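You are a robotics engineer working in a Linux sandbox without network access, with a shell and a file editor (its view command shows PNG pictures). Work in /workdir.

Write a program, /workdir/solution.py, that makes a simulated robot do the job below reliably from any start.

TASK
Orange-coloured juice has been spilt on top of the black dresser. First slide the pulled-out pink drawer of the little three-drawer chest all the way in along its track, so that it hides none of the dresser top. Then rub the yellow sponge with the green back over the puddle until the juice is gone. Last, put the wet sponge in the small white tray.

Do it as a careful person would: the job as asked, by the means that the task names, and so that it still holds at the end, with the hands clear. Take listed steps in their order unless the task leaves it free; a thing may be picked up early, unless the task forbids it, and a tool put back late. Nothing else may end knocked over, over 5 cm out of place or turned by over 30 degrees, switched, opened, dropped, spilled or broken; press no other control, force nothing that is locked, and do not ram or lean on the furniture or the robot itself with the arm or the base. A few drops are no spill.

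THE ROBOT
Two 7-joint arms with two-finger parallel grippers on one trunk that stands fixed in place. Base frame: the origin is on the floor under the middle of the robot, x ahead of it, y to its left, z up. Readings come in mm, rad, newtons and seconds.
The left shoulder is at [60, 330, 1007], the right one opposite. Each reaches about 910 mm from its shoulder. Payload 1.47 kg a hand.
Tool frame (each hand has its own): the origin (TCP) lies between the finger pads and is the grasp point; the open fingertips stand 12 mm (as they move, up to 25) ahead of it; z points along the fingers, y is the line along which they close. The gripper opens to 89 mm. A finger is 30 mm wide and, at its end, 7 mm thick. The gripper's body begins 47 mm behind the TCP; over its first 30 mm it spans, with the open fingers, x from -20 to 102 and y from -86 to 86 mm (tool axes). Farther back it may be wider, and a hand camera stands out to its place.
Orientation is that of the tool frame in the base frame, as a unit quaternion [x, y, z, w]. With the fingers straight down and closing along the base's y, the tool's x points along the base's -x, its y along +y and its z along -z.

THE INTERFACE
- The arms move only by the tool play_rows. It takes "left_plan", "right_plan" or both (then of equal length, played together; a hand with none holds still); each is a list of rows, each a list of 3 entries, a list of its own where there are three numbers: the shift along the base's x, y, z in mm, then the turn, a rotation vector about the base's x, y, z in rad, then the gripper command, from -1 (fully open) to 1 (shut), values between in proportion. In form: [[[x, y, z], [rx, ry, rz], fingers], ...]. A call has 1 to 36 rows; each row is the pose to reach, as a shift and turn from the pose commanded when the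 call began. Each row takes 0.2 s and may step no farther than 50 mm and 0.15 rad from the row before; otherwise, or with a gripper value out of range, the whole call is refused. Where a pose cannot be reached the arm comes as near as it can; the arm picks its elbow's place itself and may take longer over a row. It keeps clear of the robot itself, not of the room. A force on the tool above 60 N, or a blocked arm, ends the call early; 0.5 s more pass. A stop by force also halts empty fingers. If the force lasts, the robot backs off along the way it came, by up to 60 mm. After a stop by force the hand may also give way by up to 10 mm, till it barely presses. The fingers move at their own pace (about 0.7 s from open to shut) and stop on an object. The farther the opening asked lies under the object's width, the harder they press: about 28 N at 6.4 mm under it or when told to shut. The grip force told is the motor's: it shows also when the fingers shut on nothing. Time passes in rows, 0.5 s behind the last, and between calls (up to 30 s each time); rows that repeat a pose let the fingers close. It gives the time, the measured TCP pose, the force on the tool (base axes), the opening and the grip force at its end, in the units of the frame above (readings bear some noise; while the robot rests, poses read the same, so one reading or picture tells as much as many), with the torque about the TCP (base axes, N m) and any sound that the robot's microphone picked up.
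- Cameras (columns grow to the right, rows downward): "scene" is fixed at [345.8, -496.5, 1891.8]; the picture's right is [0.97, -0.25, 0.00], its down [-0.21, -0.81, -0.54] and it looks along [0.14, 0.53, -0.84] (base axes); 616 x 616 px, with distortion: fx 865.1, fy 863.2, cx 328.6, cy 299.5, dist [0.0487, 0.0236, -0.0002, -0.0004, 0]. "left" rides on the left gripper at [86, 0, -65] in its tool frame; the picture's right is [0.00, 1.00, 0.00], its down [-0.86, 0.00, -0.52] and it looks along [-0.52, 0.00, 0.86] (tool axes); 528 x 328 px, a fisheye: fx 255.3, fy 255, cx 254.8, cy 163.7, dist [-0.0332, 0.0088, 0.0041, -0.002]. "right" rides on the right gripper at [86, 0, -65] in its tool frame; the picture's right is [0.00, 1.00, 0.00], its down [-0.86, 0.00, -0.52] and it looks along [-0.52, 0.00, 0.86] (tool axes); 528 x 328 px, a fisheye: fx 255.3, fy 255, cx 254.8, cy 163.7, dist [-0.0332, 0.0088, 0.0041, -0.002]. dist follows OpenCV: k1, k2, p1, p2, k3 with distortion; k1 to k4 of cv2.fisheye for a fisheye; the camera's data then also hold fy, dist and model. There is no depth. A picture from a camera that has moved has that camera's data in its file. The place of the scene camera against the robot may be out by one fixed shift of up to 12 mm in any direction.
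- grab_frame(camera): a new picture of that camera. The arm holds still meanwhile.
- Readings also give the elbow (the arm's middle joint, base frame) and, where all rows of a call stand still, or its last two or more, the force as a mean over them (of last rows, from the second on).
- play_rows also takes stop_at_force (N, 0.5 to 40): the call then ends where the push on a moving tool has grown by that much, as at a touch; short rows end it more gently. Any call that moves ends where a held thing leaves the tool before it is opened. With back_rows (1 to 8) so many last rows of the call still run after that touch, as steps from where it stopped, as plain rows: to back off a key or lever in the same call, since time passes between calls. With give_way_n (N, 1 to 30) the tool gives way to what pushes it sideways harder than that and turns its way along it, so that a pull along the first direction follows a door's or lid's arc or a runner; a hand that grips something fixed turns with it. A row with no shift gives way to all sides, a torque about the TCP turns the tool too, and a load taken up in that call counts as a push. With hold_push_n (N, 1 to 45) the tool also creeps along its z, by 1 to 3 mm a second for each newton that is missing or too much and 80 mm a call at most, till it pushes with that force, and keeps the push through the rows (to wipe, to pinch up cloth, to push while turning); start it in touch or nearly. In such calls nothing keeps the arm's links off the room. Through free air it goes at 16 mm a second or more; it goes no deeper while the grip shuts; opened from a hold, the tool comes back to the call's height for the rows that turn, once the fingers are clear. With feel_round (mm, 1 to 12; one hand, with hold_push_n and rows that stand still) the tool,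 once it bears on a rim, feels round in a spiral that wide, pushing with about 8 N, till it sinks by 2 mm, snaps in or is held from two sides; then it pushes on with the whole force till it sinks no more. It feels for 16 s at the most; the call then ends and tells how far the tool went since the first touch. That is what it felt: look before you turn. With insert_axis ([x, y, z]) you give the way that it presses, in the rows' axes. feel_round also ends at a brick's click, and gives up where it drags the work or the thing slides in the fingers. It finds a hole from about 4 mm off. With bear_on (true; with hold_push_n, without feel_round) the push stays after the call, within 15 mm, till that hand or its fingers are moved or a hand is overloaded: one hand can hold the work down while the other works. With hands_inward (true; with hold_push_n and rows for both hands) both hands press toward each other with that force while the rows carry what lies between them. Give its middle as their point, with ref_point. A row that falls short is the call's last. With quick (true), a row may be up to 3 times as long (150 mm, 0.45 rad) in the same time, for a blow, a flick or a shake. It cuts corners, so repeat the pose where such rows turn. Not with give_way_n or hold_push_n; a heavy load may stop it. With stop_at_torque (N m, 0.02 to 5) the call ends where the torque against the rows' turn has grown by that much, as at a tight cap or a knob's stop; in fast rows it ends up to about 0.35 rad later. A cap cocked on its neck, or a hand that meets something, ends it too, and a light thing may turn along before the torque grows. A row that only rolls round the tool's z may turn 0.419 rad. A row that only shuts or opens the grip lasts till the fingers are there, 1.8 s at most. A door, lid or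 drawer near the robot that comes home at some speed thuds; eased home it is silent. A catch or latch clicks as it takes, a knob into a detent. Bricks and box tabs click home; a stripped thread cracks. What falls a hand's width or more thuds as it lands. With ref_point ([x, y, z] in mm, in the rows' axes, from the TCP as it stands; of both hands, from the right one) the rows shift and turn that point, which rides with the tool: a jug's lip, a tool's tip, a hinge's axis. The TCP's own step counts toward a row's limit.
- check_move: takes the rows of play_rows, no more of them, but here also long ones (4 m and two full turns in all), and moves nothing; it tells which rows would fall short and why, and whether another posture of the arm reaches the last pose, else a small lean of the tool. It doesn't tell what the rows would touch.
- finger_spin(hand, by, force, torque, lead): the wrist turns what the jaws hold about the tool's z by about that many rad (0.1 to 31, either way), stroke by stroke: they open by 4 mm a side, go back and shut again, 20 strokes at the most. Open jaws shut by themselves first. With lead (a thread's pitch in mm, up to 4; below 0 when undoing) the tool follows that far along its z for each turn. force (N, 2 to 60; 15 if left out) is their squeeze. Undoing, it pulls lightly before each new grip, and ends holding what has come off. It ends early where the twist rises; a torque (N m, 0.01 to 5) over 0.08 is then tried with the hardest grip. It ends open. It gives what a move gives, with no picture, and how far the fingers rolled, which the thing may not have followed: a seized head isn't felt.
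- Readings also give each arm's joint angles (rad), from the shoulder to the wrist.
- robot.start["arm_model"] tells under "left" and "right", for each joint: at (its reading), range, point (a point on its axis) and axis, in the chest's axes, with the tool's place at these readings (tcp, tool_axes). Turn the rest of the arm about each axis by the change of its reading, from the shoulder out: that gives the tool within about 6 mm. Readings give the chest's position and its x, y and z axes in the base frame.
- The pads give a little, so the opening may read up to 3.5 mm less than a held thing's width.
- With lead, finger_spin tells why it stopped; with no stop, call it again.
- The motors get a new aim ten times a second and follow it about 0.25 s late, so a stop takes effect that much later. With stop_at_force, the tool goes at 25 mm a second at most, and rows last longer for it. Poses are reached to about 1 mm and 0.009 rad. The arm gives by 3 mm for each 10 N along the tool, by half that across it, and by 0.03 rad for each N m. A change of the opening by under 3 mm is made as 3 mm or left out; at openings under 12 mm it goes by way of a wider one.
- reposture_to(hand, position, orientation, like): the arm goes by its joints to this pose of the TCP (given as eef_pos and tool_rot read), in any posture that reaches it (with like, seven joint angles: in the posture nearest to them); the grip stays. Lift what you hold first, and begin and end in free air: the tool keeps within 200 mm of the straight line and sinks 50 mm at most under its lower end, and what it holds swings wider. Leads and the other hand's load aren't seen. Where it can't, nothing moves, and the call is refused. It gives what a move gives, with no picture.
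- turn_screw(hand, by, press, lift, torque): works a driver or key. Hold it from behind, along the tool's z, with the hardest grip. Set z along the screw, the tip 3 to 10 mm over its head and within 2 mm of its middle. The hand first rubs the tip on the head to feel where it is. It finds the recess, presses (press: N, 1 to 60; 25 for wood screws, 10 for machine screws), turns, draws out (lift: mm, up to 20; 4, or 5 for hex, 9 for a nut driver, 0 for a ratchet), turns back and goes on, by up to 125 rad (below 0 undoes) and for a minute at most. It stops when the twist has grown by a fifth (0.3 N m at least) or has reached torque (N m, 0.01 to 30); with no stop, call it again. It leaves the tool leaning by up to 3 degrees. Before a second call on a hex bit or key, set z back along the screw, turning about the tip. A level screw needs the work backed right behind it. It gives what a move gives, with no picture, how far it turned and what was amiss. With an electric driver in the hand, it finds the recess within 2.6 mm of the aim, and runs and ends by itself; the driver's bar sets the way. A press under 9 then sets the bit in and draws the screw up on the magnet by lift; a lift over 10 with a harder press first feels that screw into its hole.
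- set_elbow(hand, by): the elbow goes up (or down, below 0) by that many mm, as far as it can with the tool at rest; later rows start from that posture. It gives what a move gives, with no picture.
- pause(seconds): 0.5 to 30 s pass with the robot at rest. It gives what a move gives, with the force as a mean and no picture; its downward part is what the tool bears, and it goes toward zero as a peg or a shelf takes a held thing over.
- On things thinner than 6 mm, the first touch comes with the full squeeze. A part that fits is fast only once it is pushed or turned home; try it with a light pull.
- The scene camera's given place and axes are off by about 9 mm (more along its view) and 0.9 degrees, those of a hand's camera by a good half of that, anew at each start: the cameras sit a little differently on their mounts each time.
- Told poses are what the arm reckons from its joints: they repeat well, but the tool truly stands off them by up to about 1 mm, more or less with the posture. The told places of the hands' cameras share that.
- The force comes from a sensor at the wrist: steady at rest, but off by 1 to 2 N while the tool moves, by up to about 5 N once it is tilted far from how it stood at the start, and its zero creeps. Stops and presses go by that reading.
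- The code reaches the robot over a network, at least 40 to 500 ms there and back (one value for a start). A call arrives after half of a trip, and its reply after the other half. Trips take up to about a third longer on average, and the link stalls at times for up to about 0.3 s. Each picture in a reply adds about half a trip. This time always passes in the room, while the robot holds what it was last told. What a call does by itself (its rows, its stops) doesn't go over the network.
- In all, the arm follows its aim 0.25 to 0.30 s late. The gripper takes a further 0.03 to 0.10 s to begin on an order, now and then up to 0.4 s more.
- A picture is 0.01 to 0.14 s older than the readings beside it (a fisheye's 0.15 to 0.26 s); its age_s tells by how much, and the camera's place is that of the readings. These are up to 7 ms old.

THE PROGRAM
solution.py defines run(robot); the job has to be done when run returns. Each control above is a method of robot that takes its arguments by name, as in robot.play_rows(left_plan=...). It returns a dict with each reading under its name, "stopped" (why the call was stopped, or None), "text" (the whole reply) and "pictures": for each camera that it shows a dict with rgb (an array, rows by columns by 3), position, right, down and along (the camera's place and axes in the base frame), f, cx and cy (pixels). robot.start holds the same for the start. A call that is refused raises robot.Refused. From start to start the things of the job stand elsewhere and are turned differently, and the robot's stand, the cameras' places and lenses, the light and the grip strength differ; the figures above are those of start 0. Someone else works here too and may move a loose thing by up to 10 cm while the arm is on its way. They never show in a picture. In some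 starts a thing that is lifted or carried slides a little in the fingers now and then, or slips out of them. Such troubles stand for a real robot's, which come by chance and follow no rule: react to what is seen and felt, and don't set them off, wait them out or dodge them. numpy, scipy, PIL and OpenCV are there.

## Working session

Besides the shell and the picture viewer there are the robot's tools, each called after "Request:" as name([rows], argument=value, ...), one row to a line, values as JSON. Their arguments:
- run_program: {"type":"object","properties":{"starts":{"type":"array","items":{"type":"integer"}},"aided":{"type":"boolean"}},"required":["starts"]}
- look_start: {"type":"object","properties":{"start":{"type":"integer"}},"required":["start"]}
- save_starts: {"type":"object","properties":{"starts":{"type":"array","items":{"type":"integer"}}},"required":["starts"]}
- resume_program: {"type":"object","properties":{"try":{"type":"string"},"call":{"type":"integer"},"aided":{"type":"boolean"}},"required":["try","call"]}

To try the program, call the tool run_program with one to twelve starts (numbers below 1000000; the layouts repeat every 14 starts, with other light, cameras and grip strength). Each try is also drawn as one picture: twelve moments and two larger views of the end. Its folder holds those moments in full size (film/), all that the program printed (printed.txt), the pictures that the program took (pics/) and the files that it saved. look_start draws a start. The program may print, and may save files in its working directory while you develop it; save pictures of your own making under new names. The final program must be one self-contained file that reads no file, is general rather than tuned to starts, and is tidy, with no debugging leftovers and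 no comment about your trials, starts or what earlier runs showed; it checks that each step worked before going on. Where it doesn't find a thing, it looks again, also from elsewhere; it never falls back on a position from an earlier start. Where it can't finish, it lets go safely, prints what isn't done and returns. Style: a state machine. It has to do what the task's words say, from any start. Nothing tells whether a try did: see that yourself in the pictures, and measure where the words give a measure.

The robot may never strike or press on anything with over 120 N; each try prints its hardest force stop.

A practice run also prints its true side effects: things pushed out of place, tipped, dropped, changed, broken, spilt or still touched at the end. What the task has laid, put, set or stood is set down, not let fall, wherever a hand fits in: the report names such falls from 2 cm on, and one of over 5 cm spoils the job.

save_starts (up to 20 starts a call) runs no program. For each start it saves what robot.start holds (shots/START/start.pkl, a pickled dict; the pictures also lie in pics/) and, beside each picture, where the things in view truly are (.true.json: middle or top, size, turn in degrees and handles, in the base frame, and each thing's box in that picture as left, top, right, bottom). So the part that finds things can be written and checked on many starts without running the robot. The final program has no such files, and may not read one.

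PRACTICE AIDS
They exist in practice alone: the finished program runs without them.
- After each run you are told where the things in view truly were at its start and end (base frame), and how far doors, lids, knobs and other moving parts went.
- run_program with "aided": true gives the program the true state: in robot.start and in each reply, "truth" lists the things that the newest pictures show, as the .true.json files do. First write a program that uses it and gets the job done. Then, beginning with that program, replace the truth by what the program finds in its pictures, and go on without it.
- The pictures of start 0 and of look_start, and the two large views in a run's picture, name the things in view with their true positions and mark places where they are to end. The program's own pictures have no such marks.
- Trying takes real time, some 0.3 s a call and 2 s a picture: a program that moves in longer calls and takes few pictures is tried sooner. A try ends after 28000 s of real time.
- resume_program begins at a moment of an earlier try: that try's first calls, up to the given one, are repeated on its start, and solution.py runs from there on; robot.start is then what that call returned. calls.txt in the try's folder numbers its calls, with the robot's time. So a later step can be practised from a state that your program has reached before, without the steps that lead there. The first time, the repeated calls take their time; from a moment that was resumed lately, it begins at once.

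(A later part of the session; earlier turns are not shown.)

View /workdir/dev/m0.png

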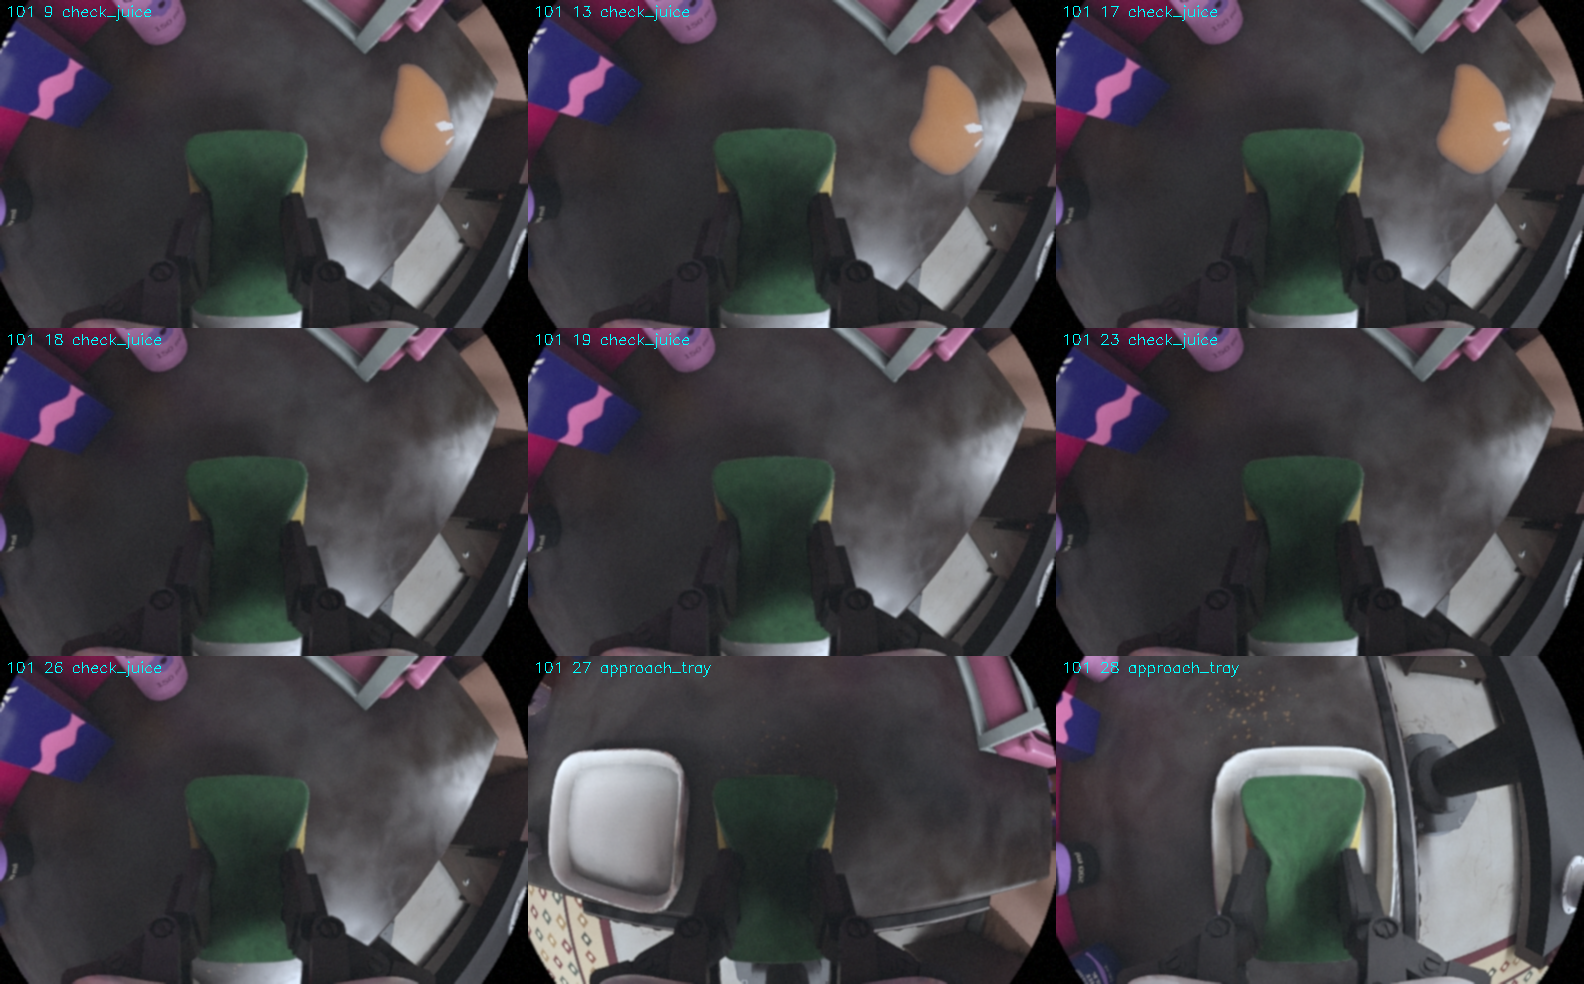

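```bash
cd /workdir && wc dev/main.py && sed -n 1,420p dev/main.py
```

```text
  915  4854 42159 dev/main.py
"""Shut the pink drawer, wipe up the juice with the sponge and lay the sponge in the white tray.

The right hand pushes the drawer, the left hand does the rest. Lengths are in mm, angles in degrees.

Places are given in the dresser's frame, which is measured at the start: its origin lies on the
dresser top under the middle of the shut drawer's lip; depth runs into the chest, side to the left,
height upward. A pose is (depth, side, height, yaw). A hand's yaw is the way its camera sticks out,
and its tilt leans the fingers toward that side.
"""
from collections import Counter
from enum import Enum, auto

import cv2
import numpy as np
from scipy import ndimage
from scipy.spatial.transform import Rotation

# The robot.
ROW_TIME = 0.2
OPEN = 88.8
LEFT_SHOULDER = np.array([60.0, 330.0, 1007.0])
WRIST_BACK, WRIST_OFFSET, ARM_SPAN = 247.0, 76.0, 640.0
FINGER_OUTLINE = [(-15, 44.4, -22), (-15, 44.4, 12), (15, 44.4, 12), (15, 51.4, 12),
                  (15, 51.4, -2), (15, 54, -3), (15, 54, -25)]

# Postures close to the trunk, in the base frame.
LEFT_REST = (390, 200, 1130, -10)
RIGHT_REST = (330, -430, 1130, 170)
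RIGHT_LOOKOUTS = [(310, -230, 1150, 170), (310, -380, 1200, 170), (310, -90, 1200, 170)]

# Sizes of the things.
FACE_SETBACK, FACE_FOOT, DRAWER_PITCH = 5.0, 8.0, 73.0
BLUE_MIDDLE = (6.0, 0.0, 112.0)
CHEST_HALF_WIDTH = 82.0
SPONGE_LENGTH, SPONGE_WIDTH, SPONGE_HEIGHT = 90.0, 60.0, 31.0
TRAY_LENGTH, TRAY_WIDTH, TRAY_HEIGHT = 144.0, 120.0, 24.0

# The clear part of the dresser top. Bottles stand behind it, low boxes at its left end.
TOP_DEPTHS, TOP_SIDES = (-135.0, 134.0), (-78.0, 525.0)
BOTTLE_HEIGHT, BOX_HEIGHT = 200.0, 60.0

# Shutting the drawer.
DRAWER_LOOKS = [(-265, 0, 235, 170), (-130, 0, 215, 170)]
GAP_LOOK = (-80, 0, 270, 170)
LOOK_TILT, PUSH_TILT, PUSH_YAW, PUSH_HEIGHT = -16.0, -35.0, 172.0, 47.0
PUSH_LEAD = 21.0        # from the TCP to the lip that the fingers push
PUSH_RESERVE = 25.0     # left for the second push, after the gap has been measured closely
PUSH_HOME = 3.0         # pushed beyond the measured gap
FLUSH = 4.5

# Handling the sponge.
SURVEY_LOOKS = [(-90, 300, 245, -5), (-140, 150, 200, -30), (-40, 400, 245, 0), (-30, 240, 190, -15)]
TILT = 33.0
MARGIN = 10.0           # kept between the hand and other things
HOVER_HEIGHT, GRIP_HEIGHT, CARRY_HEIGHT = 115.0, 37.0, 78.0
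GRIP_OPENING, SLIDE_OPENING, RELEASE_OPENING = 34.0, 36.0, 70.0
GRIP_LEAD = 5.0         # from the TCP forward to the middle of the held sponge
SLIDE_FORCE, RUB_FORCE = 7.0, 5.5
RUB_YAW, RUB_LAPS, RUB_ROUNDS = -45.0, 4, 7
FILM_CHANGE = 0.05


class Failure(Exception):
    """The job cannot go on."""


# ---------------------------------------------------------------- geometry

def heading(yaw):
    return np.array([np.cos(np.radians(yaw)), np.sin(np.radians(yaw)), 0.0])


def tool_axes(yaw, tilt):
    return Rotation.from_euler("ZY", [yaw, -tilt], degrees=True).as_matrix() @ np.diag([1.0, -1.0, -1.0])


def lattice(*ranges):
    """All combinations of the values, along the last axis."""
    return np.stack(np.meshgrid(*ranges, indexing="ij"), -1).astype(float)


def combinations(*ranges):
    return lattice(*ranges).reshape(-1, len(ranges))


def level_grid(depths, sides, height, step):
    return lattice(np.arange(*depths, step), np.arange(*sides, step), [height])[:, :, 0]


def traced(corners, spacing):
    """Evenly spaced points along a polyline."""
    corners = np.asarray(corners, float)
    way = np.r_[0, np.cumsum(np.linalg.norm(np.diff(corners, axis=0), axis=1))]
    stops = np.linspace(0, way[-1], int(way[-1] / spacing) + 2)
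    return np.stack([np.interp(stops, way, column) for column in corners.T], -1)


def rounded_box(length, width, radius):
    around = np.array([heading(yaw) for yaw in np.arange(7.5, 370, 15)])
    return traced(radius * around + np.sign(around) * [length / 2 - radius, width / 2 - radius, 0], 4.0)


def placed(points, poses):
    """Points given in a thing's own level axes, for each of its poses."""
    poses = np.asarray(poses, float)[..., None, :]
    flat = (points[:, 0] + 1j * points[:, 1]) * np.exp(1j * np.radians(poses[..., 3]))
    return np.stack(np.broadcast_arrays(flat.real, flat.imag, points[:, 2]), -1) + poses[..., :3]


def at_height(pose, height):
    pose = np.array(pose, float)
    pose[..., 2] = height
    return pose


def apart(first, second):
    """How far two poses of an oblong differ; a degree counts as a millimetre."""
    return np.hypot(np.linalg.norm(first[:2] - second[:2]), (first[3] - second[3] + 90) % 180 - 90)


def crossing(sightings):
    """The point where two of the rays (eye, way) meet best, or None."""
    best, point = 45.0, None
    for k, (eye, way) in enumerate(sightings):
        for other_eye, other_way in sightings[:k]:
            ranges = np.linalg.lstsq(np.stack([way, -other_way], 1), other_eye - eye, rcond=None)[0]
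            ends = eye + ranges[0] * way, other_eye + ranges[1] * other_way
            miss = np.linalg.norm(ends[0] - ends[1])
            if miss < best and way @ other_way < 0.95 and ranges.min() > 150:
                best, point = miss, np.mean(ends, 0)
    return point


class Frame:
    """Level axes: depth along a heading, side to its left, height upward."""

    def __init__(self, origin, yaw):
        self.origin, self.yaw = np.array(origin, float), yaw
        self.axes = np.array([heading(yaw), heading(yaw + 90), [0, 0, 1]])

    def to_base(self, points):
        return np.asarray(points, float) @ self.axes + self.origin

    def from_base(self, points):
        return (np.asarray(points, float) - self.origin) @ self.axes.T

    def moved(self, depth=0.0, side=0.0, height=0.0, yaw=0.0):
        return Frame(self.to_base([depth, side, height]), self.yaw + yaw)


BASE = Frame((0, 0, 0), 0.0)
SPONGE = rounded_box(SPONGE_LENGTH + 2, SPONGE_WIDTH + 2, 6.0)
TRAY = rounded_box(TRAY_LENGTH, TRAY_WIDTH, 25.0)


# ---------------------------------------------------------------- seeing

class View:
    """A picture together with the camera that took it."""

    def __init__(self, picture, eye_shift=0.0):
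        self.rgb = cv2.GaussianBlur(picture["rgb"].astype(np.float32) / 255, (0, 0), 0.7)
        self.eye = np.array(picture["position"], float) + eye_shift
        self.axes = np.array([picture["right"], picture["down"], picture["along"]], float)
        self.lens = np.array([[picture["f"], 0, picture["cx"]], [0, picture["fy"], picture["cy"]], [0, 0, 1.0]])
        self.dist = np.array(picture["dist"], float)
        self.fisheye = picture["model"] == "fisheye"

    def ray(self, mask):
        """The eye and the way toward the middle of a mask."""
        row, column = ndimage.center_of_mass(mask)
        undistort = cv2.fisheye.undistortPoints if self.fisheye else cv2.undistortPoints
        way = np.append(undistort(np.array([[[column, row]]]), self.lens, self.dist), 1) @ self.axes
        return self.eye, way / np.linalg.norm(way)

    def project(self, points):
        """Pixels of base-frame points in a hand camera's picture."""
        x, y, z = np.moveaxis((points - self.eye) @ self.axes.T, -1, 0)
        off_axis = np.hypot(x, y) + 1e-9
        angle = np.arctan2(off_axis, z)
        scale = angle * np.polyval([*self.dist[::-1], 1], angle ** 2) / off_axis
        return np.stack([x * scale, y * scale], -1) * self.lens.diagonal()[:2] + self.lens[:2, 2]

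    def sample(self, image, points):
        return read(image, self.project(points))

    def edge_step(self, image, outlines):
        """How much the image rises across each point of the outlines, from their right to their left."""
        pixels = self.project(outlines)
        tangent = np.gradient(pixels, axis=-2)
        across = 2.0 * tangent[..., ::-1] * [1, -1] / np.linalg.norm(tangent, axis=-1, keepdims=True)
        return read(image, pixels + across) - read(image, pixels - across)

    def blobs(self, hue, spread, saturations, least_value, least_area):
        hues, saturation, value = np.moveaxis(cv2.cvtColor(self.rgb, cv2.COLOR_RGB2HSV), -1, 0)
        mask = ((abs((hues - hue + 180) % 360 - 180) < spread) & (value > least_value)
                & (saturation > saturations[0]) & (saturation <= saturations[1]))
        return parts(ndimage.binary_opening(mask), least_area)


def read(image, pixels):
    return cv2.remap(image.astype(np.float32), pixels.astype(np.float32), None, cv2.INTER_LINEAR)


def parts(mask, least_area):
    labels, count = ndimage.label(mask)
    areas = np.bincount(labels.ravel())
    return [labels == k for k in range(1, count + 1) if areas[k] >= least_area]


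def ramp(values, low, high):
    return np.clip((values - low) / (high - low), 0, 1)


def climb(score, start, steps):
    """The best parameters near start and their score, by a shrinking pattern search."""
    best = np.array(start, float)
    pattern = combinations(*[[0, -step, step] if step else [0] for step in steps])
    for shrink in np.repeat([1, 0.5, 0.25], [6, 3, 3]):
        trials = best + shrink * pattern
        best = trials[score(trials).argmax()]
    return best, score(best[None])[0]


def camera_error(view, tcp, axes):
    """The camera's shift, in tool axes, that lays the open fingers' outline on their picture, and the fit."""
    outline, light = traced(FINGER_OUTLINE, 2.0), np.log(view.rgb.max(-1) + 0.03)

    def score(shifts):
        steps = [side * view.edge_step(light, tcp + (outline * [1, side, 1] - shifts[:, None]) @ axes.T)
                 for side in (1, -1)]
        return np.tanh(2.5 * np.concatenate(steps, -1)).mean(-1)

    coarse = combinations(*[np.arange(-18, 18.1, 1.5)] * 3)
    return climb(score, coarse[score(coarse).argmax()], [0.6] * 3)


def drawer_masks(view):
    """The pink drawer and the blue one, which lies between pink and green; None if they are not in view."""
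    pinks = view.blobs(345, 26, (0.25, 0.7), 0.25, 150)
    greens = view.blobs(142, 20, (0.33, 1.0), 0.3, 60)
    best, found = 10, None
    for blue in view.blobs(213, 20, (0.42, 1.0), 0.13, 60):
        close = ndimage.distance_transform_edt(~blue) < 0.6 * np.sqrt(blue.sum())
        green = max(((blob & close).sum() for blob in greens), default=0)
        for pink in pinks:
            score = min(green, (pink & close).sum())
            if score > best:
                best, found = score, (pink, blue)
    return found


def face_foot(view, mask, frame, height):
    """The middle and yaw, as a pose, of a drawer face's lower edge, if that edge lies at this height."""
    grid = level_grid((-230, 130), (-130, 130), height, 1.0)
    inside = view.sample(mask, frame.to_base(grid)) > 0.5
    columns = np.flatnonzero(inside.any(0))
    if len(columns) < 50:
        return None
    depth, side, _ = grid[inside.argmax(0)[columns], columns].T
    straight = np.zeros(len(side), bool)
    for slope in np.arange(-0.4, 0.4, 0.01):
        offset = depth - slope * side
        agree = abs(offset[:, None] - offset) < 1.3
        straight = max(straight, agree[agree.sum(1).argmax()], key=np.sum)
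    if straight.sum() < 45:
        return None
    slope = np.polyfit(side[straight], depth[straight], 1)[0]
    foot = np.array([depth[straight].mean(), side[straight].mean(), height, -np.degrees(np.arctan(slope))])
    strip = level_grid((-6, 6), (-35, 35), 0, 0.5)
    colours = view.sample(view.rgb, frame.moved(*foot).to_base(strip)).mean(1)
    change = np.linalg.norm(np.gradient(colours - colours.mean(1, keepdims=True), axis=0), axis=1)
    foot[0] += strip[change.argmax(), 0, 0]
    return foot


def drawer_gap(view, masks, frame):
    """How far the pink drawer's face stands out before the shut blue one's, or None."""
    pink = face_foot(view, masks[0], frame, FACE_FOOT)
    blue = face_foot(view, masks[1], frame, FACE_FOOT + DRAWER_PITCH)
    return None if pink is None or blue is None else blue[0] - pink[0]


def drawer_frame(views, masks, frame):
    """The frame under the open drawer's lip, from its face's lower edge in a far and a near view."""
    for _ in range(3):
        feet = [face_foot(view, mask[0], frame, FACE_FOOT) for view, mask in zip(views, masks)]
        if any(foot is None for foot in feet):
            return None
        to_eyes = [frame.from_base(view.eye) - foot[:3] for view, foot in zip(views, feet)]
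        far, near = (way / way[2] for way in to_eyes)
        rise = (feet[1][0] - feet[0][0]) / (far[0] - near[0])
        depth, side, _ = feet[1][:3] + rise * near
        frame = frame.moved(depth - FACE_SETBACK, side, rise, feet[1][3])
    return frame if abs(rise) < 5 else None


class TopView:
    """What lies on the dresser top in one view. Colours are taken relative to the bare top's."""

    def __init__(self, view, frame):
        self.view, self.frame = view, frame
        colours = view.sample(view.rgb, frame.to_base(level_grid((-120, 100), (100, 400), 0, 5.0)))
        bare = np.median(colours[colours.min(-1) > 0.02], 0)
        self.red, self.green, self.blue = np.moveaxis(np.log((view.rgb + 0.02) / (bare + 0.02)), -1, 0)
        self.greenness = ramp(self.green - np.maximum(self.red, self.blue), 0.08, 0.3)
        self.whiteness = ramp(np.minimum(self.green, self.blue), 0.45, 0.95)

    def search(self, likeness, outline, height):
        """The rough pose on the clear top at which an outline encloses the likeness best."""
        step = 3.0
        grid = level_grid(np.add(TOP_DEPTHS, (-60, 40)), np.add(TOP_SIDES, (0, 90)), height, step)
        chart = self.view.sample(likeness, self.frame.to_base(grid))
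        on_top = (room_clearance(grid[..., None, :]) > 15) & (grid[..., 0] > TOP_DEPTHS[0])
        best = (-np.inf,)
        for yaw in range(-90, 90, 6):
            kernel = np.zeros((81, 81), np.float32)
            for scale, weight in ((1.25, -1), (1.0, 1)):
                corners = placed(outline * scale, (0, 0, 0, yaw))[:, 1::-1] / step + 40
                cv2.fillPoly(kernel, [corners.round().astype(np.int32)], weight)
            match = cv2.filter2D(chart, -1, kernel, borderType=cv2.BORDER_CONSTANT)[on_top]
            best = max(best, (match.max(), *grid[on_top][match.argmax()], yaw))
        return best[1:]

    def fit(self, likeness, outline, pose, height_step=0.0):
        """The pose near the given one that lays an outline on the likeness' edge; None if none does."""
        def score(poses):
            return self.view.edge_step(likeness, self.frame.to_base(placed(outline, poses))).mean(-1)

        pose, fit = climb(score, pose, [1.5, 1.5, height_step, 2.0])
        return pose if fit > 0.4 else None

    def sponge(self):
        return self.fit(self.greenness, SPONGE, self.search(self.greenness, SPONGE, SPONGE_HEIGHT), 1.0)

    def tray(self):
        return self.fit(self.whiteness, TRAY, self.search(self.whiteness, TRAY, TRAY_HEIGHT), 3.0)

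    def tray_end(self, pose, yaw):
        """The tray's pose from the part of its rim that shows past the sponge held over it at this yaw."""
        ahead = TRAY[:-1] @ heading(yaw - pose[3])
        from_behind = np.roll(np.arange(len(ahead)), -ahead.argmin())
        return self.fit(self.whiteness, TRAY[from_behind[ahead[from_behind] > 20]], pose)

    def sponge_lead(self, hand):
        """How far the held sponge's middle lies ahead of the TCP, from its forward end; None if not held."""
        strip = level_grid((-10, 100), (-8, 9), SPONGE_HEIGHT - GRIP_HEIGHT, 1.0)
        green = self.view.sample(self.greenness, self.frame.moved(*hand).to_base(strip)).mean(1) > 0.5
        return strip[green, 0, 0].max() - SPONGE_LENGTH / 2 if green.sum() > 15 else None

    def juice(self, sides):
        """The points of the top before the chest, between these sides, where liquid stands."""
        grid = level_grid((TOP_DEPTHS[0] + 8, 3), sides, 0, 1.0)
        orange = (self.red > 0.55) & (self.red - self.blue > 0.3) & (self.green - self.blue > 0.12)
        wet = parts(self.view.sample(orange, self.frame.to_base(grid)) > 0.5, 8)
        return [grid[part] for part in wet]

    def film(self, grid):
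        """The orange tint of the top over a grid, smoothed."""
        tint = ndimage.gaussian_filter(self.view.sample(self.red - self.blue, self.frame.to_base(grid)), 5)
        return tint - np.median(tint)


# ---------------------------------------------------------------- planning for the left hand

def hand_hull(opening):
    """Points on the tilted hand, in level axes from its TCP."""
    fingertip = np.interp(opening, [0, 45, 60, 76, OPEN], [25, 23, 21, 17, 12])
    slices = [(-15, 15, opening / 2 + 7, fingertip), (-15, 15, opening / 2 + 13, -25),
              (-15, 15, 53 + 0.4 * opening, -60), (-20, 25, 52, -47), (-55, -32, 15, -80),
              (-50, 50, 52, -140), (-50, 50, 50, -250), (85, 97, 13, -58), (85, 110, 13, -80)]
    points = [combinations([back, front], np.linspace(-half, half, 7), [z]) for back, front, half, z in slices]
    return np.concatenate(points) @ tool_axes(0, TILT).T


def tip_drop(opening):
    """How far the fingertips hang below the TCP."""
    return -hand_hull(opening)[:, 2].min()


def room_clearance(points):
    """The least distance of each set of points from the chest, the bottles and the boxes."""
    depth, side, height = np.moveaxis(points, -1, 0)
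    chest = np.maximum(-depth, side - CHEST_HALF_WIDTH)
    bottles = np.maximum(TOP_DEPTHS[1] - depth, height - BOTTLE_HEIGHT)
    boxes = np.maximum(TOP_SIDES[1] - side, height - BOX_HEIGHT)
    return np.minimum.reduce([chest, bottles, boxes]).min(-1)


def outside_tray(points, tray):
    """How far each point lies outside the tray's rim as seen from above; below 0 inside."""
    local = abs(Frame(tray[:3], tray[3]).from_base(points))
    return np.maximum(local[..., 0] - TRAY_LENGTH / 2, local[..., 1] - TRAY_WIDTH / 2)


class Planner:
    """Picks poses of the left hand that are in reach and clear of the things around."""

    def __init__(self, frame, tray=None):
        self.shoulder, self.tray = frame.from_base(LEFT_SHOULDER), tray

    def clearance(self, points):
        if self.tray is None:
            return room_clearance(points)
        to_tray = np.maximum(outside_tray(points, self.tray), points[..., 2] - TRAY_HEIGHT).min(-1)
        return np.minimum(room_clearance(points), to_tray + MARGIN / 2)

    def spare_reach(self, poses):
        along_tool = np.outer([-WRIST_BACK, 1 - WRIST_BACK], tool_axes(0, TILT)[:, 2])
        wrist, beyond = np.moveaxis(placed(along_tool, poses) - self.shoulder, -2, 0)
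        along = (wrist * (beyond - wrist)).sum(-1)
        across = np.sqrt((wrist ** 2).sum(-1) - along ** 2)
        return ARM_SPAN - np.hypot(along, across - WRIST_OFFSET)

    def slack(self, poses, opening):
        """What each pose has to spare in room and reach; below 0 it is not to be used."""
        room = self.clearance(placed(hand_hull(opening), poses)) - MARGIN
        return np.minimum(room, self.spare_reach(poses))

    def route(self, start, goal, opening):
```

```bash
cd /workdir && sed -n 421,1100p dev/main.py
```

```text
        """Poses from start to goal, drawn back toward the robot as far as needed to pass."""
        ends = np.array([start, goal], float)
        needed = min(0, self.slack(ends, opening).min()) - 1
        for limit in (np.inf, 0, -40, -80, -120):
            drawn = np.minimum(ends, [limit, np.inf, np.inf, np.inf])
            poses = [ends[0], *drawn, ends[1]]
            if self.slack(traced(poses, 10), opening).min() >= needed:
                break
        return poses[1:]

    def grips(self, sponges, lead=GRIP_LEAD, opening=OPEN):
        """For each sponge pose the better of the two hand poses that hold it so, and its slack."""
        sponges = np.atleast_2d(sponges)
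        hands = np.stack([sponges, sponges])
        hands[..., 3] = [(sponges[:, 3] - least) % 180 + least for least in (-125, -100)]
        hands[..., :3] = placed(np.array([[-lead, 0, 0]]), at_height(hands, GRIP_HEIGHT))[..., 0, :]
        slack = self.slack(at_height(hands, tip_drop(OPEN)) if opening == OPEN else hands, opening)
        return hands[slack.argmax(0), np.arange(len(sponges))], slack.max(0)

    def slide(self, sponge):
        """Hand poses that press on the sponge's back and draw it the shortest way to where it can be gripped."""
        sponge = at_height(sponge, 0)
        height = SPONGE_HEIGHT + tip_drop(SLIDE_OPENING)
        presses = combinations(range(-25, 26, 5), range(-20, 21, 5), [height], np.arange(-80, 31, 10) - sponge[3])
        tips = placed(np.outer([-1, 1], [0, SLIDE_OPENING / 2 + 3, 0]), presses)
        presses = presses[(abs(tips[..., :2]) < [SPONGE_LENGTH / 2 - 7, SPONGE_WIDTH / 2 - 7]).all((1, 2))]
        moves = combinations(range(-140, 61, 10), range(-100, 101, 10), [0], range(-45, 46, 15))
        goals = sponge + moves[np.linalg.norm(moves * [1, 1, 0, 1.3], axis=1).argsort()]
        goals = goals[(self.grips(goals)[1] > MARGIN) & (goals[:, 0] > TOP_DEPTHS[0] + 45) & (goals[:, 1] > 0)]
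        for goal in goals[:400]:
            way = np.linspace(sponge, goal, 6)
            room = self.clearance(placed(SPONGE, way))
            if room.min() < min(room[0] - 1, MARGIN):
                continue
            hands = np.dstack([placed(presses[:, :3], way), way[:, 3:] + presses[:, 3]])
            slack = self.slack(hands, SLIDE_OPENING).min(0)
            if slack.max() >= 0:
                merit = np.minimum(slack, MARGIN) - np.linalg.norm(presses[:, :2], axis=1) + 0.01 * slack
                return hands[:, np.where(slack >= 0, merit, -np.inf).argmax()]
        return None

    def lay_down(self, tray, lead):
        """The hand pose that holds the sponge in the middle of the tray, lengthwise if there is room."""
        turns = np.array([0, -8, 8, -16, 16, -24, 24, 90, 82, 98])
        hands, slack = self.grips(tray + np.outer(turns, [0, 0, 0, 1]), lead, RELEASE_OPENING)
        best = np.minimum(slack, 0).argmax()
        return hands[best] if slack[best] > -0.7 * MARGIN else None


def rub_lap(spill, lead):
    """A closed lap of hand poses, lane by lane from the chest outward, that takes the sponge over all the spill."""
    turned = (0, 0, 0, RUB_YAW)
    pad, hull = placed(SPONGE + [lead, 0, 0], turned), placed(hand_hull(GRIP_OPENING), turned)
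    deepest = min(FACE_SETBACK - 2 - pad[:, 0].max(), -MARGIN / 2 - hull[:, 0].max())
    far = min(spill[:, 0].max() + 25 - pad[:, 0].max(), deepest)
    near = min(spill[:, 0].min() - 25 - pad[:, 0].min(), far)
    ends = np.array([spill[:, 1].max() + 15, spill[:, 1].min() - 12]) - pad[:, 1].mean()
    lanes = np.linspace(far, near, 2 if far - near < 45 else 4)
    lap = [(lane, side, GRIP_HEIGHT, RUB_YAW) for k, lane in enumerate(lanes) for side in ends[::(-1) ** k]]
    return np.array(lap + lap[:1])


# ---------------------------------------------------------------- moving

class Hand:
    """One arm, moved by poses in a level frame."""

    def __init__(self, robot, name):
        self.robot, self.name = robot, name
        self.reading = robot.start
        model = robot.start["arm_model"][name]
        wrist_side = np.sign(model["at"][6] * model["axis"][6][2])
        self.aim = np.array([0, 0, 0, 180 * wrist_side, 0])
        self.aim_at_reading()
        self.opening = OPEN
        self.eye_shift = None

    def told(self, key):
        return np.array(self.reading[f"{self.name}_{key}"])

    def axes(self):
        return Rotation.from_quat(self.told("tool_rot")).as_matrix()

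    def pose(self, frame):
        return np.append(frame.from_base(self.aim[:3]), self.aim[3] - frame.yaw)

    def holds(self):
        return self.opening == GRIP_OPENING and self.told("grasp_force") > 1.5

    def aim_at_reading(self):
        self.aim_axes = self.axes()
        x, y, z = self.aim_axes[:, 0]
        yaw = self.aim[3] + (np.degrees(np.arctan2(y, x)) - self.aim[3] + 180) % 360 - 180
        self.aim = np.array([*self.told("eef_pos"), yaw, np.degrees(np.arcsin(z))])

    def play(self, path, **options):
        """Play base-frame aims (x, y, z, yaw, tilt), a row each. False if the robot stopped on the way."""
        size = 36 if np.ptp(np.array(path)[:, 3]) < 140 else 20
        for first in range(0, len(path), size):
            aims = path[first:first + size]
            rows = [[(aim[:3] - self.aim[:3]).tolist(),
                     Rotation.from_matrix(tool_axes(*aim[3:]) @ self.aim_axes.T).as_rotvec().tolist(),
                     1 - 2 * self.opening / OPEN] for aim in aims]
            self.reading = self.robot.play_rows(**{f"{self.name}_plan": rows}, **options)
            self.aim, self.aim_axes = aims[-1], tool_axes(*aims[-1][3:])
            if self.reading["stopped"]:
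                self.aim_at_reading()
                return False
        return True

    def sweep(self, frame, poses, speed, tilt=None, **options):
        """Go through poses at a speed in mm/s and come to rest. False if the robot stopped on the way."""
        tilt = TILT if tilt is None else tilt
        path = [self.aim]
        for pose in poses:
            goal = np.array([*frame.to_base(pose[:3]), pose[3] + frame.yaw, tilt])
            way = goal - path[-1]
            rows = max(np.linalg.norm(way[:3]) / (speed * ROW_TIME), np.linalg.norm(way[3:]) / 7.5)
            path += list(np.linspace(path[-1], goal, int(np.ceil(rows - 1e-6)) + 1)[1:])
        return self.play(path[1:] + path[-1:] * 2, **options)

    def go(self, frame, poses, speed=200.0, tilt=None):
        """Go through free air and make sure of arriving. False if the hand did not."""
        for way in (poses, poses[-1:]):
            if not self.sweep(frame, way, speed, tilt):
                return False
            if np.linalg.norm(self.told("eef_pos") - self.aim[:3]) < 3:
                return True
            self.aim_at_reading()
        return False

    def set_opening(self, opening):
        if opening != self.opening:
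            self.opening = opening
            self.play([self.aim] * 3)

    def touch_down(self, frame, lowest):
        """Sink slowly, to this height at most. The height at which the hand met something, or None."""
        if self.sweep(frame, [at_height(self.pose(frame), lowest)], 12.0, stop_at_force=3.0):
            return None
        return self.pose(frame)[2]

    def press(self, frame, height, force):
        """Sink to about this height, till the hand bears down with the force. The height aimed at, or None."""
        pose, free = self.pose(frame), self.told("ft_force")[2]
        for _ in range(5):
            if not self.sweep(frame, [at_height(pose, height)], 40.0):
                return None
            missing = force - (self.told("ft_force")[2] - free)
            if missing < 0.8:
                return height
            height -= min(1.5 * missing, 3.5)
        return None

    def look(self):
        picture = self.robot.grab_frame(camera=self.name)["pictures"][self.name]
        return View(picture, 0.0 if self.eye_shift is None else self.axes() @ self.eye_shift)

    def calibrate(self):
        """Find how the camera sits on its mount, unless that is known."""
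        if self.eye_shift is None:
            shift, fit = camera_error(self.look(), self.told("eef_pos"), self.axes())
            if fit > 0.5:
                self.eye_shift = shift


# ---------------------------------------------------------------- the job

class State(Enum):
    FIND_CHEST = auto()
    MEASURE_DRAWER = auto()
    PUSH_DRAWER = auto()
    CHECK_DRAWER = auto()
    SURVEY = auto()
    APPROACH_SPONGE = auto()
    SLIDE_SPONGE = auto()
    GRIP_SPONGE = auto()
    CHECK_JUICE = auto()
    RUB = auto()
    APPROACH_TRAY = auto()
    LAY_IN_TRAY = auto()
    LET_GO = auto()
    DONE = auto()


class Job:
    """The state machine. Each state is the method of its name and returns the next state."""

    MOST_VISITS = 25

    def __init__(self, robot):
        self.robot = robot
        self.left, self.right = Hand(robot, "left"), Hand(robot, "right")
        self.frame = None
        self.gap = None                 # how far the pink drawer stands out
        self.pushed_home = False
        self.sponge = self.tray = None  # poses as last seen
        self.slide = None               # planned hand poses that draw the sponge clear
        self.lead = GRIP_LEAD
        self.top_felt = False
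        self.spill = np.empty((0, 3))   # every point at which juice was seen
        self.watch = None               # the pose from which the spill is checked, and the grid checked
        self.film = None
        self.rounds = 0
        self.shut = self.rubbed = self.clean = self.laid = False

    def run(self):
        state, visits = State.FIND_CHEST, Counter()
        try:
            while state is not State.DONE:
                visits[state] += 1
                if visits[state] > self.MOST_VISITS:
                    raise Failure(f"{state.name} keeps failing")
                state = getattr(self, state.name.lower())()
        except (Failure, self.robot.Refused) as trouble:
            print(f"Giving up: {trouble}.")
        self.withdraw()
        steps = {"the pink drawer is not shut": self.shut, "the juice is not all gone": self.clean,
                 "the sponge is not in the tray": self.laid}
        undone = [words for words, done in steps.items() if not done]
        print("Not done: " + "; ".join(undone) + "." if undone else "The job is done.")

    # The drawer.

    def find_chest(self):
        """Place the chest roughly, where the sight lines of two cameras to its blue drawer cross."""
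        self.left.go(BASE, [LEFT_REST])
        self.left.calibrate()
        views = [View(picture) for picture in self.robot.start["pictures"].values()]
        if self.frame is not None:
            views = [View(self.robot.grab_frame(camera="scene")["pictures"]["scene"])]
        sightings = []
        for lookout in [None, *RIGHT_LOOKOUTS]:
            if lookout:
                self.right.go(BASE, [lookout], tilt=LOOK_TILT)
                views = [self.right.look()]
            sightings += [view.ray(masks[1]) for view in views if (masks := drawer_masks(view))]
            blue = crossing(sightings)
            if blue is not None:
                self.frame = Frame(blue - BLUE_MIDDLE, 0.0)
                return State.MEASURE_DRAWER
        raise Failure("the chest is not to be seen")

    def measure_drawer(self):
        """Fix the dresser's frame and the drawer's travel from two close views."""
        views = []
        for pose in DRAWER_LOOKS:
            self.right.go(self.frame, [pose], tilt=LOOK_TILT)
            views.append(self.right.look())
        masks = [drawer_masks(view) for view in views]
        lip = drawer_frame(views, masks, self.frame) if all(masks) else None
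        self.gap = None if lip is None else drawer_gap(views[0], masks[0], lip.moved(depth=100))
        if self.gap is None:
            return State.FIND_CHEST
        self.frame = lip.moved(depth=self.gap)
        return State.PUSH_DRAWER

    def push_drawer(self):
        """Push along the track. The chest stands loose, so the last stretch is measured anew before it is pushed."""
        def behind(lip):
            return lip - PUSH_LEAD, 0, PUSH_HEIGHT, PUSH_YAW

        self.pushed_home = self.gap < 2 * PUSH_RESERVE
        start, end = behind(-self.gap - 30), behind(PUSH_HOME if self.pushed_home else -PUSH_RESERVE)
        self.right.opening = 0.0
        if not self.right.go(self.frame, [at_height(start, 120), start], 150.0, PUSH_TILT):
            raise Failure("the right hand does not get to the drawer")
        if self.right.sweep(self.frame, [np.subtract(end, (12, 0, 0, 0))], 25.0, PUSH_TILT, stop_at_force=15.0):
            self.right.sweep(self.frame, [end], 10.0, PUSH_TILT, stop_at_force=3.0)
        reached = self.right.pose(self.frame)
        self.frame = self.frame.moved(depth=reached[0] + PUSH_LEAD)
        self.right.go(self.frame, [behind(-25), at_height(behind(-60), 90)], 150.0, PUSH_TILT)
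        return State.CHECK_DRAWER

    def check_drawer(self):
        """The drawer is shut when its face is flush with the blue drawer's."""
        self.right.opening = OPEN
        for pose in (GAP_LOOK, *DRAWER_LOOKS[::-1]):
            self.right.go(self.frame, [pose], tilt=LOOK_TILT)
            view = self.right.look()
            masks = drawer_masks(view)
            gap = drawer_gap(view, masks, self.frame) if masks else None
            if gap is not None:
                break
        else:
            raise Failure("the drawer is not to be seen after the push")
        if self.pushed_home and gap < FLUSH:
            self.shut = True
            self.right.go(BASE, [RIGHT_REST], tilt=0.0)
            return State.SURVEY
        if gap > self.gap - 1:
            raise Failure("the drawer does not slide in")
        self.gap, self.frame = gap, self.frame.moved(depth=gap)
        return State.PUSH_DRAWER

    # Taking up the sponge.

    def survey(self):
        """Find the sponge, the tray and the juice from above, and see whether the job is done."""
        self.tray = None
        for pose in SURVEY_LOOKS:
            self.travel(pose, OPEN)
            self.left.calibrate()
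            top = self.look()
            tray = top.tray()
            if tray is not None:
                self.tray = at_height(tray, TRAY_HEIGHT)
                if not self.top_felt:
                    top.frame = self.frame = self.frame.moved(height=tray[2] - TRAY_HEIGHT)
            self.sponge = top.sponge()
            if self.sponge is not None and not len(self.spill):
                puddles = [wet for wet in top.juice(TOP_SIDES)
                           if np.linalg.norm(wet.mean(0)[:2] - self.sponge[:2]) > 0.7 * SPONGE_LENGTH]
                self.spill = max(puddles, key=len, default=self.spill)
            if self.sponge is not None and self.tray is not None and len(self.spill):
                self.laid = self.rubbed and outside_tray(placed(SPONGE, self.sponge), self.tray).max() < -3
                return State.DONE if self.laid else State.APPROACH_SPONGE
        missing = "sponge" if self.sponge is None else "tray" if self.tray is None else "juice"
        raise Failure(f"the {missing} is not to be seen")

    def approach_sponge(self):
        """Hover where the sponge can be gripped, or else drawn clear, and see that it still lies there."""
        planner = Planner(self.frame, None if self.sponge_on_tray() else self.tray)
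        (hand,), (slack,) = planner.grips(self.sponge)
        self.slide = None if slack >= 0 else planner.slide(self.sponge)
        if self.slide is not None:
            arrived = self.travel(at_height(self.slide[0], HOVER_HEIGHT + 30), SLIDE_OPENING)
        elif slack > -0.7 * MARGIN:
            arrived = self.travel(at_height(hand, HOVER_HEIGHT), OPEN)
        else:
            raise Failure("there is no room to take the sponge")
        expected, self.sponge = self.sponge, self.look().sponge()
        if self.sponge is None or not arrived:
            return State.SURVEY
        if apart(self.sponge, expected) > 5:
            return State.APPROACH_SPONGE
        return State.GRIP_SPONGE if self.slide is None else State.SLIDE_SPONGE

    def slide_sponge(self):
        """Draw the sponge clear with the fingertips on its back."""
        start = self.slide[0]
        if self.left.go(self.frame, [at_height(start, start[2] + 12)], 150.0):
            height = self.left.press(self.frame, start[2] - 7, SLIDE_FORCE)
            if height is not None:
                self.left.sweep(self.frame, at_height(self.slide, height), 50.0)
        self.lift(HOVER_HEIGHT)
        return State.SURVEY

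    def grip_sponge(self):
        """Feel down to the top on both sides of the sponge, then pinch it a little higher and lift it."""
        floor = tip_drop(OPEN)
        self.lift(floor + SPONGE_HEIGHT + 15 + (TRAY_HEIGHT if self.sponge_on_tray() else 0))
        touch = self.left.touch_down(self.frame, floor - 12)
        rise = 0.0 if touch is None else touch - floor
        if not self.sponge_on_tray():
            if rise > 12:
                self.lift(HOVER_HEIGHT)
                return State.SURVEY
            self.frame, self.top_felt, rise = self.frame.moved(height=rise), touch is not None, 0.0
        self.lift(GRIP_HEIGHT + rise)
        self.left.set_opening(GRIP_OPENING)
        self.lift(CARRY_HEIGHT + rise / 2)
        if not self.left.holds():
            return State.LET_GO
        return State.APPROACH_TRAY if self.rubbed else State.CHECK_JUICE

    # Wiping.

    def check_juice(self):
        """The top is clean when no liquid stands on it and a round of rubbing no longer fades its tint."""
        if self.watch is None:
            low, high = self.spill.min(0), self.spill.max(0)
            beside = (*np.add((low + high)[:2] / 2, (52, 155)), CARRY_HEIGHT, RUB_YAW)
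            self.watch = beside, level_grid((low[0] - 12, high[0] + 10), (low[1] - 30, high[1] + 25), 0, 1.0)
        beside, grid = self.watch
        top = self.carry(beside)
        if top is None:
            return State.LET_GO
        drops = top.juice((grid[..., 1].min() - 50, grid[..., 1].max()))
        self.spill = np.concatenate([self.spill, *drops])
        before, self.film = self.film, top.film(grid)
        self.clean = not drops and before is not None and (before - self.film).max() < FILM_CHANGE
        self.rubbed = self.clean or self.rounds >= RUB_ROUNDS
        return State.APPROACH_TRAY if self.rubbed else State.RUB

    def rub(self):
        """One round of laps with the sponge pressed on the top; the first lap is slow, to soak the liquid up."""
        lap = rub_lap(self.spill, self.lead)
        film, self.film = self.film, None
        if not (self.travel(at_height(lap[0], CARRY_HEIGHT)) and self.lift(GRIP_HEIGHT + 20)):
            return State.LET_GO
        height = self.left.press(self.frame, GRIP_HEIGHT, RUB_FORCE)
        if height is None:
            return State.LET_GO
        lap = list(at_height(lap, height))
        if not (self.left.sweep(self.frame, lap, 50.0) and self.left.sweep(self.frame, lap * (RUB_LAPS - 1), 80.0)):
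            return State.LET_GO
        self.film, self.rounds = film, self.rounds + 1
        self.lift(CARRY_HEIGHT)
        return State.CHECK_JUICE

    # Putting the sponge away.

    def approach_tray(self):
        """Find the tray from beside it, carry the sponge over it and see that it still stands there."""
        for offset in ((-65, -140), (-130, -60), (0, -180)):
            beside = np.clip(self.tray[:2] + offset, (TOP_DEPTHS[0] + 40, 190), (40, 400))
            top = self.carry((*beside, CARRY_HEIGHT, 0))
            if top is None:
                return State.LET_GO
            if (tray := top.tray()) is not None:
                break
        else:
            return State.LET_GO
        self.tray = at_height(tray, TRAY_HEIGHT)
        hand = Planner(self.frame).lay_down(self.tray, self.lead)
        if hand is None:
            raise Failure("there is no room over the tray")
        top = self.carry(at_height(hand, CARRY_HEIGHT))
        if top is None:
            return State.LET_GO
        seen = top.tray_end(self.tray, hand[3])
        middle = hand[:3] + self.lead * heading(hand[3])
        if seen is None or np.linalg.norm(seen[:2] - middle[:2]) > 12:
            return State.APPROACH_TRAY
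        self.left.go(self.frame, [at_height(hand + np.r_[seen[:2] - middle[:2], 0, 0], CARRY_HEIGHT - 6)])
        return State.LAY_IN_TRAY

    def lay_in_tray(self):
        """Lower the sponge till the tray's floor, not its rim, bears it."""
        touch = self.left.touch_down(self.frame, GRIP_HEIGHT - 4)
        if self.left.holds() and touch is not None and touch > GRIP_HEIGHT + 18:
            self.lift(CARRY_HEIGHT)
            return State.APPROACH_TRAY
        self.release()
        return State.SURVEY

    def let_go(self):
        """The sponge has slipped or shifted: set down what is held, to take it anew."""
        if self.left.holds():
            self.lift(max(self.left.pose(self.frame)[2], GRIP_HEIGHT + 20))
            self.left.touch_down(self.frame, GRIP_HEIGHT - 4)
        self.release()
        return State.SURVEY

    # Shared steps of the left hand.

    def look(self):
        return TopView(self.left.look(), self.frame)

    def sponge_on_tray(self):
        return outside_tray(placed(SPONGE, self.sponge), self.tray).min() < -12

    def lift(self, height):
        """Go straight up or down to this height."""
        return self.left.go(self.frame, [at_height(self.left.pose(self.frame), height)], 120.0)

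    def travel(self, pose, opening=GRIP_OPENING):
        """Go to a pose on a clear route, with the fingers at the narrower of their two openings."""
        self.left.opening = min(self.left.opening, opening)
        route = Planner(self.frame).route(self.left.pose(self.frame), pose, self.left.opening)
        arrived = self.left.go(self.frame, route, 120.0 if self.left.holds() else 200.0)
        self.left.set_opening(opening)
        return arrived

    def carry(self, pose):
        """Carry the sponge to a pose and look from there. None if it no longer sits well in the fingers."""
        if not (self.left.holds() and self.travel(pose) and self.left.holds()):
            return None
        top = self.look()
        lead = top.sponge_lead(self.left.pose(self.frame))
        if lead is None or abs(lead - GRIP_LEAD) > 15:
            return None
        self.lead = lead
        return top

    def release(self):
        self.left.set_opening(RELEASE_OPENING)
        self.lift(HOVER_HEIGHT)

    def withdraw(self):
        """Leave both hands empty and clear of everything."""
        if self.left.holds():
            self.let_go()
        if self.shut:
            self.lift(max(self.left.pose(self.frame)[2], HOVER_HEIGHT))
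            self.travel(SURVEY_LOOKS[0], OPEN)
            self.left.go(BASE, [LEFT_REST])
        else:
            here = self.right.pose(BASE)
            self.right.go(BASE, [(RIGHT_REST[0], here[1], *RIGHT_REST[2:]), RIGHT_REST], tilt=LOOK_TILT)


def run(robot):
    Job(robot).run()
```

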